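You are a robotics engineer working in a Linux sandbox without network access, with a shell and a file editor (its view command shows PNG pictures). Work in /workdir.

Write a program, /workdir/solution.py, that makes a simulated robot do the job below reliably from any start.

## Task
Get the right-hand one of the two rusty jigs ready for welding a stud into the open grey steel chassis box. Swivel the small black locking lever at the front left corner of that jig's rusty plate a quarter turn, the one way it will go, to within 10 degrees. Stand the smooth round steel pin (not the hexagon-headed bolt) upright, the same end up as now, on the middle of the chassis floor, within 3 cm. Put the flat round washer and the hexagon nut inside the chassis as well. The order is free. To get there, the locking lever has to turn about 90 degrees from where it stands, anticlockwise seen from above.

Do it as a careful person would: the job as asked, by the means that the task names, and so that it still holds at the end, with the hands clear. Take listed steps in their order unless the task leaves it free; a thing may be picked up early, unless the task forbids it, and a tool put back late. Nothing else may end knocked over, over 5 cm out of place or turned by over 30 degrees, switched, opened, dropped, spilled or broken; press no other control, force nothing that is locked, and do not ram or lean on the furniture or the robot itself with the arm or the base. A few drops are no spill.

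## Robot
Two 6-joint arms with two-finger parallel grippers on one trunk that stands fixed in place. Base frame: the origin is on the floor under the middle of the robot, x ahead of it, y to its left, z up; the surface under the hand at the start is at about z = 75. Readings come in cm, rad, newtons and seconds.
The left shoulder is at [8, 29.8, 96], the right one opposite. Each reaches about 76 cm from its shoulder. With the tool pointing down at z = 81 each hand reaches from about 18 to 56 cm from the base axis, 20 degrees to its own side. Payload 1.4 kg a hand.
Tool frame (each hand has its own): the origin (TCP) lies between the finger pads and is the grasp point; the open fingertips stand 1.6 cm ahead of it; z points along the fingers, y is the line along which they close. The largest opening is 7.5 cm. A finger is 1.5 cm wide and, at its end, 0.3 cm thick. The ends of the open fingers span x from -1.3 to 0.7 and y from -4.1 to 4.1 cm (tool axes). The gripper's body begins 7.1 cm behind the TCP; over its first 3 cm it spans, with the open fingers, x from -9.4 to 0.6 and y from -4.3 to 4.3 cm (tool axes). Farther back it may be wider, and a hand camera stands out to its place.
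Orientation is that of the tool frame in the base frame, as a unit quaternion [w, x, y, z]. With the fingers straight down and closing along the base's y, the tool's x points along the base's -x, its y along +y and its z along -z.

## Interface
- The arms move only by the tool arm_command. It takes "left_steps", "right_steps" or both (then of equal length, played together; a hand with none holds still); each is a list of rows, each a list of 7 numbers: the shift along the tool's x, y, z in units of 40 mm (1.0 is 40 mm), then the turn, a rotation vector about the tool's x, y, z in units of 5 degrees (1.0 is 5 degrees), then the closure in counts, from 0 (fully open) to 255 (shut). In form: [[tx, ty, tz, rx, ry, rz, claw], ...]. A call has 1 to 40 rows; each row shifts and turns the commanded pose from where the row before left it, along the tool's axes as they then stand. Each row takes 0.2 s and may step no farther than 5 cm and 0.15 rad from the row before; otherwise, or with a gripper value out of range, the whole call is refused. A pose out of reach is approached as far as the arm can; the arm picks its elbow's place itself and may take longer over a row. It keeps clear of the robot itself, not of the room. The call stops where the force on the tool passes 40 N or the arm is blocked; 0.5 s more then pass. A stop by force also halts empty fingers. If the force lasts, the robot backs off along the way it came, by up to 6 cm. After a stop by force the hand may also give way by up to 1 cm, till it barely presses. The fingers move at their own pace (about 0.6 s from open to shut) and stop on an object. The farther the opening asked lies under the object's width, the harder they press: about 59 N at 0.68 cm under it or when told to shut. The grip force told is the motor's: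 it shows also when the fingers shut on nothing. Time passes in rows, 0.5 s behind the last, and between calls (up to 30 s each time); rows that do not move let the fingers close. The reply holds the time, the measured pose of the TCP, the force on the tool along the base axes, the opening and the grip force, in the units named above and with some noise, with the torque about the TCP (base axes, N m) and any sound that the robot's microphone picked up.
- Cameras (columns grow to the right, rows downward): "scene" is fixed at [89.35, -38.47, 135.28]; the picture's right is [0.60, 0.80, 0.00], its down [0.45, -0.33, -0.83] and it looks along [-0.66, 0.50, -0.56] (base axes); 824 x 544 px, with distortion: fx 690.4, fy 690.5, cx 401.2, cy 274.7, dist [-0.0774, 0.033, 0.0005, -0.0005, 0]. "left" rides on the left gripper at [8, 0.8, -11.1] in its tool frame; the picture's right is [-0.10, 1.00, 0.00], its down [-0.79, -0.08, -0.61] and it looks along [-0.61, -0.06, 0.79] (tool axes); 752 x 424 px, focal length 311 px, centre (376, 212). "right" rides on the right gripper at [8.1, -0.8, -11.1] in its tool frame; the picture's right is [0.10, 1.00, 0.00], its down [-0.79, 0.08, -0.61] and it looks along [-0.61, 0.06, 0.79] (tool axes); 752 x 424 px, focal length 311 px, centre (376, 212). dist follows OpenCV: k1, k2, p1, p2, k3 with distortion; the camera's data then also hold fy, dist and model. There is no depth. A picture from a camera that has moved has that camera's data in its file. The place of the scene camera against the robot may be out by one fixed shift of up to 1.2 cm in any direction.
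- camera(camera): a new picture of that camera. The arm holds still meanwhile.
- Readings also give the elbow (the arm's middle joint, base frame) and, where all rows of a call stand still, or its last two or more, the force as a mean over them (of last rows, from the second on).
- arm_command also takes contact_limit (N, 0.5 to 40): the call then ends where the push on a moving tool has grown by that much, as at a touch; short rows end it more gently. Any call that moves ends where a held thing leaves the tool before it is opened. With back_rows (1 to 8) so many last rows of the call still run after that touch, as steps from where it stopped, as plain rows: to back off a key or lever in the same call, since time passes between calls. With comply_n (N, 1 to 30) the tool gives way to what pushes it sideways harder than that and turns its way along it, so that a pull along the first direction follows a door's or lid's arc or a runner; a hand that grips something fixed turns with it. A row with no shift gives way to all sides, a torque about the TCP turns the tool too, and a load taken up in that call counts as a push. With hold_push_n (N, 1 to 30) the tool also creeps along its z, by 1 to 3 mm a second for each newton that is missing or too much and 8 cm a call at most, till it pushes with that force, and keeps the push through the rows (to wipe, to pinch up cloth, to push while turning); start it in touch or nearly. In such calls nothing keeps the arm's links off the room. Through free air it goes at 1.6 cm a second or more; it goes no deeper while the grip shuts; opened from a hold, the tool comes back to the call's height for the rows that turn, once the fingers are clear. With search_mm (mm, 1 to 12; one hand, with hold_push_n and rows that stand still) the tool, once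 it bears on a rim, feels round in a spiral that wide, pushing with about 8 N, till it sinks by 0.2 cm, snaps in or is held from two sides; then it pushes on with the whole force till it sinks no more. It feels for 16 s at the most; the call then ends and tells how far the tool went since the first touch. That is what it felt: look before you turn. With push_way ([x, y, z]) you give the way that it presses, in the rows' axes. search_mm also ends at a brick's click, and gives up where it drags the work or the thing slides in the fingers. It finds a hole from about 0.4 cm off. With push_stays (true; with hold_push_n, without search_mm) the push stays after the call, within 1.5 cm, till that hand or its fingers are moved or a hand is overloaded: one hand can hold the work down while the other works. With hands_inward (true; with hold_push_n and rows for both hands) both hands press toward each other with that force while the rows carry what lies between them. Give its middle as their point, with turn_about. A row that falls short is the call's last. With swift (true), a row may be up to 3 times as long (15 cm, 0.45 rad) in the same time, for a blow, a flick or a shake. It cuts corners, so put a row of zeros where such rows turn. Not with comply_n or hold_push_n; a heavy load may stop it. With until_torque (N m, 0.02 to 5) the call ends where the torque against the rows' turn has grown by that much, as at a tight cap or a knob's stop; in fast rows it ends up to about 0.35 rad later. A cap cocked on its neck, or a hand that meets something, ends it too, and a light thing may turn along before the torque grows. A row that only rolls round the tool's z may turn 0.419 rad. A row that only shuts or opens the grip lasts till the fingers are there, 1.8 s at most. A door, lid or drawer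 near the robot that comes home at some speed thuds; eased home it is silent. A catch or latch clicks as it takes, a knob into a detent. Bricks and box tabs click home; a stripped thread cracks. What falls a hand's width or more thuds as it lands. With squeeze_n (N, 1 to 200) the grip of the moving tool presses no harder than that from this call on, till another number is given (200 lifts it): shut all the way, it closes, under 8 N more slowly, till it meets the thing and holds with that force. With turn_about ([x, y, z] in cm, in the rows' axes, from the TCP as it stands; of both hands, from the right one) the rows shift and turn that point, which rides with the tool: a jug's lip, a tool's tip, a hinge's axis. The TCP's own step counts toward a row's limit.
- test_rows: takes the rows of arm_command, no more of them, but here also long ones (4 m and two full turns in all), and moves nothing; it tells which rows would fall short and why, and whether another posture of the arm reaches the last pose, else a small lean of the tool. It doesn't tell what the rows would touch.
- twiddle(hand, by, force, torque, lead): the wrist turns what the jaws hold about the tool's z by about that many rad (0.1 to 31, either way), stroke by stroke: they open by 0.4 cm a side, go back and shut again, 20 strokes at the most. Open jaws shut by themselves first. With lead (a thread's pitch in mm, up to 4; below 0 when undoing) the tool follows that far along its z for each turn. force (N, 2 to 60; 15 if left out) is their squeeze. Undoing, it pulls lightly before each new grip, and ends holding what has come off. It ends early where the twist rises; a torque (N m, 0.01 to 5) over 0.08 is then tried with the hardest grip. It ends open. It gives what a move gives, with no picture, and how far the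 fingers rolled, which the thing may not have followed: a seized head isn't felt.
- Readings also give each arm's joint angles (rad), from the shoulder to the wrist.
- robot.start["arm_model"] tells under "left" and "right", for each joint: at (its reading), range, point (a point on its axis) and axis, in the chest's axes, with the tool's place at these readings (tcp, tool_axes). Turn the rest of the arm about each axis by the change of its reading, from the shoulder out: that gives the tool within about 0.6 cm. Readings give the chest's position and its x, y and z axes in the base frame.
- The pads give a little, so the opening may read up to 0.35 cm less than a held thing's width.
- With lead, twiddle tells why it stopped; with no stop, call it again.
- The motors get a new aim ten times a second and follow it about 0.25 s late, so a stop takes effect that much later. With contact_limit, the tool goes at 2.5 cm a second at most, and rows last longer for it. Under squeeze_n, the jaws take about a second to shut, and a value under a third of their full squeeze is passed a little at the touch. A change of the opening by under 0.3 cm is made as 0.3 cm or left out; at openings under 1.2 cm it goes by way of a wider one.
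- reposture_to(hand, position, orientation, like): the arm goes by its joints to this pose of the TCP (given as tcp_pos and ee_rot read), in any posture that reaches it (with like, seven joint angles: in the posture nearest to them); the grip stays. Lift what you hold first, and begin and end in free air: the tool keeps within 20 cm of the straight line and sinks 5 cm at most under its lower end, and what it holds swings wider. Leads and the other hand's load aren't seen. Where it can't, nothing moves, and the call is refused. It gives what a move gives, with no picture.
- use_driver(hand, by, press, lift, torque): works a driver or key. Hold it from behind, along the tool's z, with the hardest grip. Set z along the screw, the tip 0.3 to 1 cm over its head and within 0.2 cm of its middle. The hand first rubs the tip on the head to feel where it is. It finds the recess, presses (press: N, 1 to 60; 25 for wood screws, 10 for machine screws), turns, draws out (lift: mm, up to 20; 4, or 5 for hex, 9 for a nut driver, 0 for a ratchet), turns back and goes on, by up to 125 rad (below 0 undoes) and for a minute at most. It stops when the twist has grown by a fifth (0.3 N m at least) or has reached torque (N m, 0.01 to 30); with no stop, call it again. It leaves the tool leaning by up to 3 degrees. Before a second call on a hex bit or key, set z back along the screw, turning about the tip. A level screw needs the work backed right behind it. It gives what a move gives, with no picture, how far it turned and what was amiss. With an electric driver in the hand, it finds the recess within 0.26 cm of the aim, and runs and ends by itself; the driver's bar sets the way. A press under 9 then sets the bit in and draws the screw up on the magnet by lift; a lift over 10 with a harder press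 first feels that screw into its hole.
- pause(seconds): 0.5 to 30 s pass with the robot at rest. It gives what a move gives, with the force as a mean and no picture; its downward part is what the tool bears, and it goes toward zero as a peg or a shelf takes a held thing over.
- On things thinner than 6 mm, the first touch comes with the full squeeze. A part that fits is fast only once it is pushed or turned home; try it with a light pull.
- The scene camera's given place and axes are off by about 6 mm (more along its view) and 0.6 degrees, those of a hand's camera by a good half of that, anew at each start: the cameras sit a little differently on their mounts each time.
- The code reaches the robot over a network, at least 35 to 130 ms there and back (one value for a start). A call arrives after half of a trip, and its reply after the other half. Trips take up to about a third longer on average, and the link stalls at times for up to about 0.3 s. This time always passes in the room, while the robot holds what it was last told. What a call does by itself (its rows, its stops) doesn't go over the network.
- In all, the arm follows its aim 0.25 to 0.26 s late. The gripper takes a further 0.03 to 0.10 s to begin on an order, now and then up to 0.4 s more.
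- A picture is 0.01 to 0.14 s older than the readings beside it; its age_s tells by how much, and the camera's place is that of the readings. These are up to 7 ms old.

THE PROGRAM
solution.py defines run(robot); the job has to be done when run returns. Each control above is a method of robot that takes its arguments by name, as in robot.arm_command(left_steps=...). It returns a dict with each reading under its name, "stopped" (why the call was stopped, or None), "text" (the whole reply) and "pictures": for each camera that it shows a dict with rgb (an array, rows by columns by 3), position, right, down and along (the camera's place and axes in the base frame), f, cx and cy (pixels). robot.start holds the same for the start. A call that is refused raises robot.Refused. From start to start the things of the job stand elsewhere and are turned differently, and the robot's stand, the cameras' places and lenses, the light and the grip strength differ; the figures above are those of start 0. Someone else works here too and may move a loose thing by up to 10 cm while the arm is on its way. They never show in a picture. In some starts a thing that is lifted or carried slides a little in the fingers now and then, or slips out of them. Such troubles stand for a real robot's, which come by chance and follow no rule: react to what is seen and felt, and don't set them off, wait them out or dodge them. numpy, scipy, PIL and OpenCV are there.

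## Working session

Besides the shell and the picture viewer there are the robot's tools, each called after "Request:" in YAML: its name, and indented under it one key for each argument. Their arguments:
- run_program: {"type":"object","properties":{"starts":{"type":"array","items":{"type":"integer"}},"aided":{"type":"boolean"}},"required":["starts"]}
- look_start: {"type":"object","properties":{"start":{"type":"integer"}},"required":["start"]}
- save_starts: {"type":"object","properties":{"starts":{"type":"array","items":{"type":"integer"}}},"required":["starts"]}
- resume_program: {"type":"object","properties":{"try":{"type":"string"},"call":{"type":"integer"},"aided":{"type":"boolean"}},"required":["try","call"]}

Start 0 reads:
time: 0.0
left_tcp_pos: [28.58, 27.17, 103.4]
left_ee_rot: [0.002, 0.0, 1.0, -0.003]
left_ft_force: [0.5, 0.1, -0.7]
left_wrist_torque: [0.04, 0.01, 0.0]
left_opening: 7.5
left_finger_force: 0.1
left_joint angles: [0.101, 0.012, 0.0, 1.599, 1.527, 1.564, 0.101]
left_elbow: [8.3, 29.79, 122.4]
right_tcp_pos: [39.86, -30.11, 88.43]
right_ee_rot: [0.003, 0.001, 1.0, 0.003]
right_ft_force: [0.4, 0.3, -0.2]
right_wrist_torque: [0.01, 0.0, 0.01]
right_opening: 7.5
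right_finger_force: 0.1
right_joint angles: [-0.005, 0.466, 0.0, 1.628, 1.038, 1.566, -0.003]
right_elbow: [19.91, -30.09, 119.6]
chest position: [0.0, 0.02, 96.0]
chest axes: [[1.0, 0.0, 0.0], [0.0, 1.0, 0.0], [0.0, 0.0, 1.0]]
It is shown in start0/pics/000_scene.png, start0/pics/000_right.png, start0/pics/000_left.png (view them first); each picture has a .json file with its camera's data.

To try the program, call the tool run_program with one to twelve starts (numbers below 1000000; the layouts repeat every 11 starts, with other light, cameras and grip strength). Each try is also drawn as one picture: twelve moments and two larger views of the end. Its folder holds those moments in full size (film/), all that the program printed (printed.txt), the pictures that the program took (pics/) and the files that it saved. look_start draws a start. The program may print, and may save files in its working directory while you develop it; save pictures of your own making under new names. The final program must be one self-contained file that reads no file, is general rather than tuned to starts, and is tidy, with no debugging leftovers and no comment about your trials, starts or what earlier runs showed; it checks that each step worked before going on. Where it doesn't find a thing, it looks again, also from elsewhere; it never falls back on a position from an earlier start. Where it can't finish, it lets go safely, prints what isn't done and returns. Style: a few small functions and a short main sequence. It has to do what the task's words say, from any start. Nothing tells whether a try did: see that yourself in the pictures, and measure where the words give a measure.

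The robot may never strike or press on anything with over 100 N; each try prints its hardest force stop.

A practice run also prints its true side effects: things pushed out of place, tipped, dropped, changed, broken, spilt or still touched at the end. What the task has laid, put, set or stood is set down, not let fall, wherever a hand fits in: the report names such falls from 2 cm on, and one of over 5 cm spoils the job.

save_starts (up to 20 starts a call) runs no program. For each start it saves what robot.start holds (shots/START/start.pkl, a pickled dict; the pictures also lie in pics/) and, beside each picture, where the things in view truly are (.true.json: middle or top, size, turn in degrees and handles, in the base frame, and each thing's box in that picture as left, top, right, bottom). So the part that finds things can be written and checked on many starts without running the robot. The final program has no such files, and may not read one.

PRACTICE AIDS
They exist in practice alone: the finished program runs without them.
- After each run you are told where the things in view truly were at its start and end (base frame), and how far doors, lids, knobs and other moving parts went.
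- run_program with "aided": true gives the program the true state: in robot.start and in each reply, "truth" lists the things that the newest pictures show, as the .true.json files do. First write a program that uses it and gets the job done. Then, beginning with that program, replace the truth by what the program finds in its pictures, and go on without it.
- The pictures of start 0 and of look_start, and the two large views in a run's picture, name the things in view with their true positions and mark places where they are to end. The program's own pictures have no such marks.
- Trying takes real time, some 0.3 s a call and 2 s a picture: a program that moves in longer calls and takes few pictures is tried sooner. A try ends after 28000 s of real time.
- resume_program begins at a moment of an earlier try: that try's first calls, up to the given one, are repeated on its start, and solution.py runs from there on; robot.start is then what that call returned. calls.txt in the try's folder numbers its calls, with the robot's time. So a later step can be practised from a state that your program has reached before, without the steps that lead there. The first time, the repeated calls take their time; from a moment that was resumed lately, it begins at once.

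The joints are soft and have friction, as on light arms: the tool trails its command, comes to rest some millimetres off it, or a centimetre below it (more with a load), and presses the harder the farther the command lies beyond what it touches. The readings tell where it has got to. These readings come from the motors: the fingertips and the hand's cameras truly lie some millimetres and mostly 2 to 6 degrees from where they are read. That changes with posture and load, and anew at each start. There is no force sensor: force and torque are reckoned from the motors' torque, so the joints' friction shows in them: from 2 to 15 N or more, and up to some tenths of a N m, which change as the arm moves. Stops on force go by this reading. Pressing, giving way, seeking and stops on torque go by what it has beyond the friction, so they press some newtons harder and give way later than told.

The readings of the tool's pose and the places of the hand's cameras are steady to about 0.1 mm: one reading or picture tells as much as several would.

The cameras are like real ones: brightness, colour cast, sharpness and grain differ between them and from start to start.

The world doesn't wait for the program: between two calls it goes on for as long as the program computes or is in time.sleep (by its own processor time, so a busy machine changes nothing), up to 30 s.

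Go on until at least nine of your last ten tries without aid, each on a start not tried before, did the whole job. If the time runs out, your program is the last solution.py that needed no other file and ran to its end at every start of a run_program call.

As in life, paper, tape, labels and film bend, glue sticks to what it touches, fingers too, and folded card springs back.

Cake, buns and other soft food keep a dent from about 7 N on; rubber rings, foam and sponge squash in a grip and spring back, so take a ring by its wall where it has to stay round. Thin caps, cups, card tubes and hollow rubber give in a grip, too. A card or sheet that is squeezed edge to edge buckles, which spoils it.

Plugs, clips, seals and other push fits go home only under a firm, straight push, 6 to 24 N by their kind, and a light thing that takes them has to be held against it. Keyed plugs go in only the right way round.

```bash
cd /workdir; ls -laR . | head -50; cat start0/pics/*.json; nproc; python3 -V
```

```text
.:
total 16
drwxr-xr-x  4 agent agent 4096 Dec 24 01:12 .
drwxr-xr-x 22 root  root  4096 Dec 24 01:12 ..
drwxr-xr-x  2 agent agent 4096 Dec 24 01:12 pics
drwxr-xr-x  3 agent agent 4096 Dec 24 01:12 start0

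./pics:
total 8
drwxr-xr-x 2 agent agent 4096 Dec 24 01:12 .
drwxr-xr-x 4 agent agent 4096 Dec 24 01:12 ..

./start0:
total 12
drwxr-xr-x 3 agent agent 4096 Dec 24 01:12 .
drwxr-xr-x 4 agent agent 4096 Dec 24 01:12 ..
drwxr-xr-x 2 agent agent 4096 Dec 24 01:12 pics

./start0/pics:
total 1572
drwxr-xr-x 2 agent agent   4096 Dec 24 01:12 .
drwxr-xr-x 3 agent agent   4096 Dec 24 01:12 ..
-rw-r--r-- 1 agent agent    196 Jan  1  1970 000_left.json
-rw-r--r-- 1 agent agent 462265 Jan  1  1970 000_left.png
-rw-r--r-- 1 agent agent    193 Jan  1  1970 000_right.json
-rw-r--r-- 1 agent agent 485419 Jan  1  1970 000_right.png
-rw-r--r-- 1 agent agent    272 Jan  1  1970 000_scene.json
-rw-r--r-- 1 agent agent 638697 Jan  1  1970 000_scene.png
{"position": [20.48, 28.09, 114.5], "right": [0.098, 0.9952, -0.0063], "down": [0.7854, -0.0734, 0.6147], "along": [0.6113, -0.0651, -0.7888], "f": 310.9, "cx": 376.0, "cy": 212.0, "age_s": 0.036}{"position": [31.73, -30.93, 99.4], "right": [-0.0956, 0.9954, 0.004], "down": [0.7826, 0.0727, 0.6183], "along": [0.6151, 0.0623, -0.786], "f": 310.9, "cx": 376.0, "cy": 212.0, "age_s": 0.033}{"position": [89.35, -38.47, 135.28], "right": [0.6001, 0.7999, 0.0], "down": [0.4464, -0.3349, -0.8298], "along": [-0.6638, 0.498, -0.558], "f": 690.4, "cx": 401.2, "cy": 274.7, "fy": 690.5, "dist": [-0.0774, 0.033, 0.0005, -0.0005, 0], "model": "radial", "age_s": 0.041}2
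Python 3.13.15
```

View /workdir/start0/pics/000_scene.png

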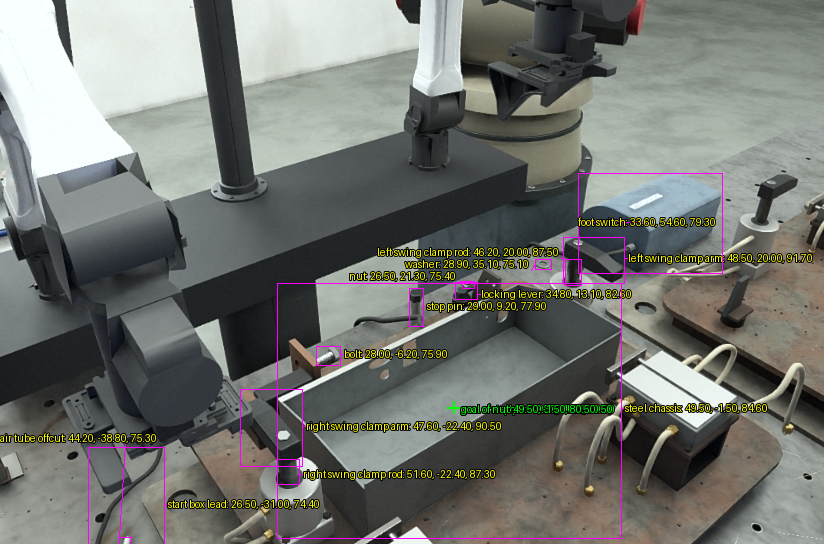

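View /workdir/start0/pics/000_right.png

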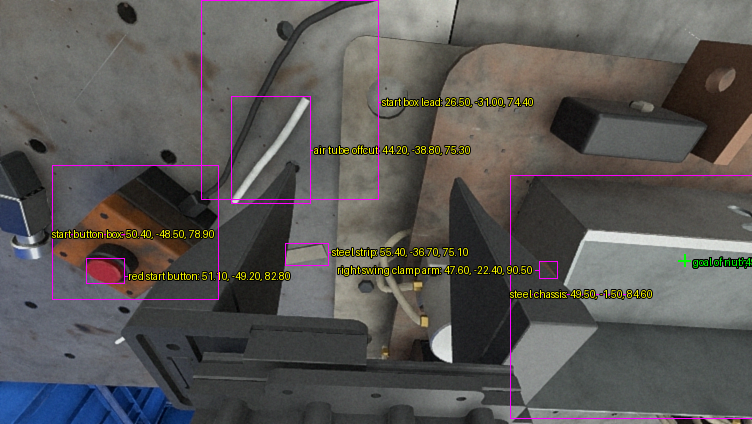

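View /workdir/start0/pics/000_left.png

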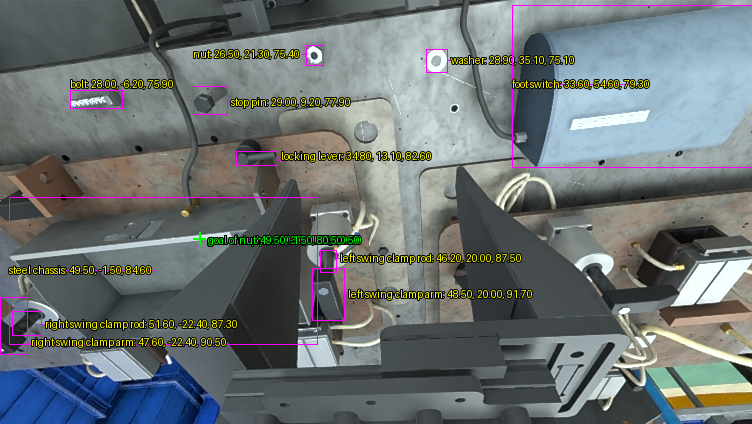

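Request:
save_starts:
  starts: [0,1,2,3,4,5,6,7,8,9,10,11,12,13,14,15,16,17,18,19]

```text
shots/0: start.pkl, pics/000_scene.true.json, pics/000_right.true.json, pics/000_left.true.json
shots/1: start.pkl, pics/000_scene.true.json, pics/000_right.true.json, pics/000_left.true.json
shots/2: start.pkl, pics/000_scene.true.json, pics/000_right.true.json, pics/000_left.true.json
shots/3: start.pkl, pics/000_scene.true.json, pics/000_right.true.json, pics/000_left.true.json
shots/4: start.pkl, pics/000_scene.true.json, pics/000_right.true.json, pics/000_left.true.json
start 5: the simulator could not run this start; take another
shots/6: start.pkl, pics/000_scene.true.json, pics/000_right.true.json, pics/000_left.true.json
shots/7: start.pkl, pics/000_scene.true.json, pics/000_right.true.json, pics/000_left.true.json
shots/8: start.pkl, pics/000_scene.true.json, pics/000_right.true.json, pics/000_left.true.json
shots/9: start.pkl, pics/000_scene.true.json, pics/000_right.true.json, pics/000_left.true.json
shots/10: start.pkl, pics/000_scene.true.json, pics/000_right.true.json, pics/000_left.true.json
shots/11: start.pkl, pics/000_scene.true.json, pics/000_right.true.json, pics/000_left.true.json
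shots/12: start.pkl, pics/000_scene.true.json, pics/000_right.true.json, pics/000_left.true.json
shots/13: start.pkl, pics/000_scene.true.json, pics/000_right.true.json, pics/000_left.true.json
shots/14: start.pkl, pics/000_scene.true.json, pics/000_right.true.json, pics/000_left.true.json
shots/15: start.pkl, pics/000_scene.true.json, pics/000_right.true.json, pics/000_left.true.json
start 16: the simulator could not run this start; take another
shots/17: start.pkl, pics/000_scene.true.json, pics/000_right.true.json, pics/000_left.true.json
shots/18: start.pkl, pics/000_scene.true.json, pics/000_right.true.json, pics/000_left.true.json
shots/19: start.pkl, pics/000_scene.true.json, pics/000_right.true.json, pics/000_left.true.json
```

```bash
cd /workdir; ls -R shots | head -30; cat shots/0/pics/*left.true.json; echo; cat shots/0/pics/*scene.true.json
```

```text
shots:
0
1
10
11
12
13
14
15
17
18
19
2
3
4
6
7
8
9

shots/0:
pics
start.pkl

shots/0/pics:
000_left.json
000_left.png
000_left.true.json
000_right.json
000_right.png
{"time_s": 0.0, "things": [{"name": "locking lever", "centre": [34.8, 13.1, 82.6], "moves": "turns", "axis": [0.0, 0.0, 1.0], "pivot": [34.8, 12.3, 80.0], "now": 0.0, "shut_open": [0.0, 90.0], "box": [236, 151, 277, 165]}, {"name": "stop pin", "centre": [29.0, 9.2, 77.9], "size": [1.9, 1.6, 5.8], "yaw": 123.0, "tilt": 0, "foot_top_z": [75.0, 80.8], "box": [193, 86, 227, 114]}, {"name": "steel chassis", "centre": [49.5, -1.5, 84.6], "size": [33.5, 15.5, 9.2], "yaw": -90.0, "tilt": 0, "foot_top_z": [80.0, 89.2], "box": [9, 197, 317, 344]}, {"name": "washer", "centre": [28.9, 35.1, 75.1], "size": [2.4, 2.4, 0.3], "yaw": -120.0, "tilt": 0, "foot_top_z": [75.0, 75.3], "box": [426, 49, 447, 72]}, {"name": "nut", "centre": [26.5, 21.3, 75.4], "size": [1.9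, 1.6, 0.8], "yaw": 113.0, "tilt": 0, "foot_top_z": [75.0, 75.8], "box": [306, 45, 323, 65]}, {"name": "right swing clamp arm", "centre": [47.6, -22.4, 90.5], "moves": "turns", "axis": [0.0, 0.0, -1.0], "pivot": [51.6, -22.4, 80.0], "now": 0.0, "shut_open": [0.0, 90.0], "box": [0, 297, 27, 354]}, {"name": "right swing clamp rod", "centre": [51.6, -22.4, 87.3], "moves": "slides", "axis": [0.0, 0.0, -1.0], "now": 0.0, "shut_open": [0.0, 1.2], "box": [12, 311, 41, 335]}, {"name": "air tube offcut", "centre": [44.2, -38.8, 75.3], "size": [7.9, 10.9, 0.8], "yaw": -90.0, "tilt": 0, "foot_top_z": [74.9, 75.7]}, {"name": "start box lead", "centre": [26.5, -31.0, 74.4], "corners": [[47.8, -44.1, 77.0], [10.0, -23.5, 65.0], [10.0, -23.5, 65.0], [47.8, -44.1, 77.0]], "top_z": 77.0}, {"name": "steel strip", "centre": [55.4, -36.7, 75.1], "size": [6.0, 1.8, 0.3], "yaw": -72.0, "tilt": 0, "foot_top_z": [75.0, 75.3]}, {"name": "red start button", "centre": [51.1, -49.2, 82.8], "handles": [[51.1, -49.2, 83.3]], "moves": "slides", "axis": [0.0, 0.0, -1.0], "now": -0.0, "shut_open": [0.0, 0.4]}, {"name": "left swing clamp arm", "centre": [48.5, 20.0, 91.7], "moves": "turns", "axis": [0.0, 0.0, -1.0], "pivot": [46.2, 20.0, 80.0], "now": 0.0, "shut_open": [0.0, 90.0], "box": [312, 268, 344, 320]}, {"name": "start button box", "centre": [50.4, -48.5, 78.9], "size": [9.6, 7.0, 7.9], "yaw": -48.0, "tilt": 0, "foot_top_z": [75.0, 82.9]}, {"name": "left swing clamp rod", "centre": [46.2, 20.0, 87.5], "moves": "slides", "axis": [0.0, 0.0, -1.0], "now": 0.0, "shut_open": [0.0, 3.0], "box": [320, 250, 336, 272]}, {"name": "bolt", "centre": [28.0, -6.2, 75.9], "size": [5.8, 2.0, 1.7], "yaw": -90.0, "tilt": 0, "foot_top_z": [75.0, 76.7], "box": [70, 90, 122, 108]}, {"name": "foot switch", "centre": [33.6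, 54.6, 79.3], "size": [21.2, 13.3, 8.6], "yaw": -90.0, "tilt": 0, "foot_top_z": [75.0, 83.6], "box": [512, 5, 752, 167]}]}
{"time_s": 0.0, "things": [{"name": "locking lever", "centre": [34.8, 13.1, 82.6], "moves": "turns", "axis": [0.0, 0.0, 1.0], "pivot": [34.8, 12.3, 80.0], "now": 0.0, "shut_open": [0.0, 90.0], "box": [455, 282, 477, 299]}, {"name": "stop pin", "centre": [29.0, 9.2, 77.9], "size": [1.9, 1.6, 5.8], "yaw": 123.0, "tilt": 0, "foot_top_z": [75.0, 80.8], "box": [409, 288, 423, 326]}, {"name": "steel chassis", "centre": [49.5, -1.5, 84.6], "size": [33.5, 15.5, 9.2], "yaw": -90.0, "tilt": 0, "foot_top_z": [80.0, 89.2], "box": [277, 283, 621, 538]}, {"name": "washer", "centre": [28.9, 35.1, 75.1], "size": [2.4, 2.4, 0.3], "yaw": -120.0, "tilt": 0, "foot_top_z": [75.0, 75.3], "box": [535, 259, 551, 269]}, {"name": "nut", "centre": [26.5, 21.3, 75.4], "size": [1.9, 1.6, 0.8], "yaw": 113.0, "tilt": 0, "foot_top_z": [75.0, 75.8], "box": [462, 281, 474, 288]}, {"name": "right swing clamp arm", "centre": [47.6, -22.4, 90.5], "moves": "turns", "axis": [0.0, 0.0, -1.0], "pivot": [51.6, -22.4, 80.0], "now": 0.0, "shut_open": [0.0, 90.0], "box": [240, 389, 302, 466]}, {"name": "right swing clamp rod", "centre": [51.6, -22.4, 87.3], "moves": "slides", "axis": [0.0, 0.0, -1.0], "now": 0.0, "shut_open": [0.0, 1.2], "box": [277, 459, 299, 484]}, {"name": "air tube offcut", "centre": [44.2, -38.8, 75.3], "size": [7.9, 10.9, 0.8], "yaw": -90.0, "tilt": 0, "foot_top_z": [74.9, 75.7], "box": [119, 537, 131, 560]}, {"name": "start box lead", "centre": [26.5, -31.0, 74.4], "corners": [[47.8, -44.1, 77.0], [10.0, -23.5, 65.0], [10.0, -23.5, 65.0], [47.8, -44.1, 77.0]], "top_z": 77.0, "box": [88, 447, 164, 561]}, {"name": "steel strip", "centre": [55.4, -36.7, 75.1], "size": [6.0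, 1.8, 0.3], "yaw": -72.0, "tilt": 0, "foot_top_z": [75.0, 75.3]}, {"name": "red start button", "centre": [51.1, -49.2, 82.8], "handles": [[51.1, -49.2, 83.3]], "moves": "slides", "axis": [0.0, 0.0, -1.0], "now": -0.0, "shut_open": [0.0, 0.4]}, {"name": "left swing clamp arm", "centre": [48.5, 20.0, 91.7], "moves": "turns", "axis": [0.0, 0.0, -1.0], "pivot": [46.2, 20.0, 80.0], "now": 0.0, "shut_open": [0.0, 90.0], "box": [563, 237, 624, 283]}, {"name": "start button box", "centre": [50.4, -48.5, 78.9], "size": [9.6, 7.0, 7.9], "yaw": -48.0, "tilt": 0, "foot_top_z": [75.0, 82.9]}, {"name": "left swing clamp rod", "centre": [46.2, 20.0, 87.5], "moves": "slides", "axis": [0.0, 0.0, -1.0], "now": 0.0, "shut_open": [0.0, 3.0], "box": [565, 259, 581, 285]}, {"name": "bolt", "centre": [28.0, -6.2, 75.9], "size": [5.8, 2.0, 1.7], "yaw": -90.0, "tilt": 0, "foot_top_z": [75.0, 76.7], "box": [316, 346, 340, 365]}, {"name": "foot switch", "centre": [33.6, 54.6, 79.3], "size": [21.2, 13.3, 8.6], "yaw": -90.0, "tilt": 0, "foot_top_z": [75.0, 83.6], "box": [578, 173, 722, 273]}]}
```

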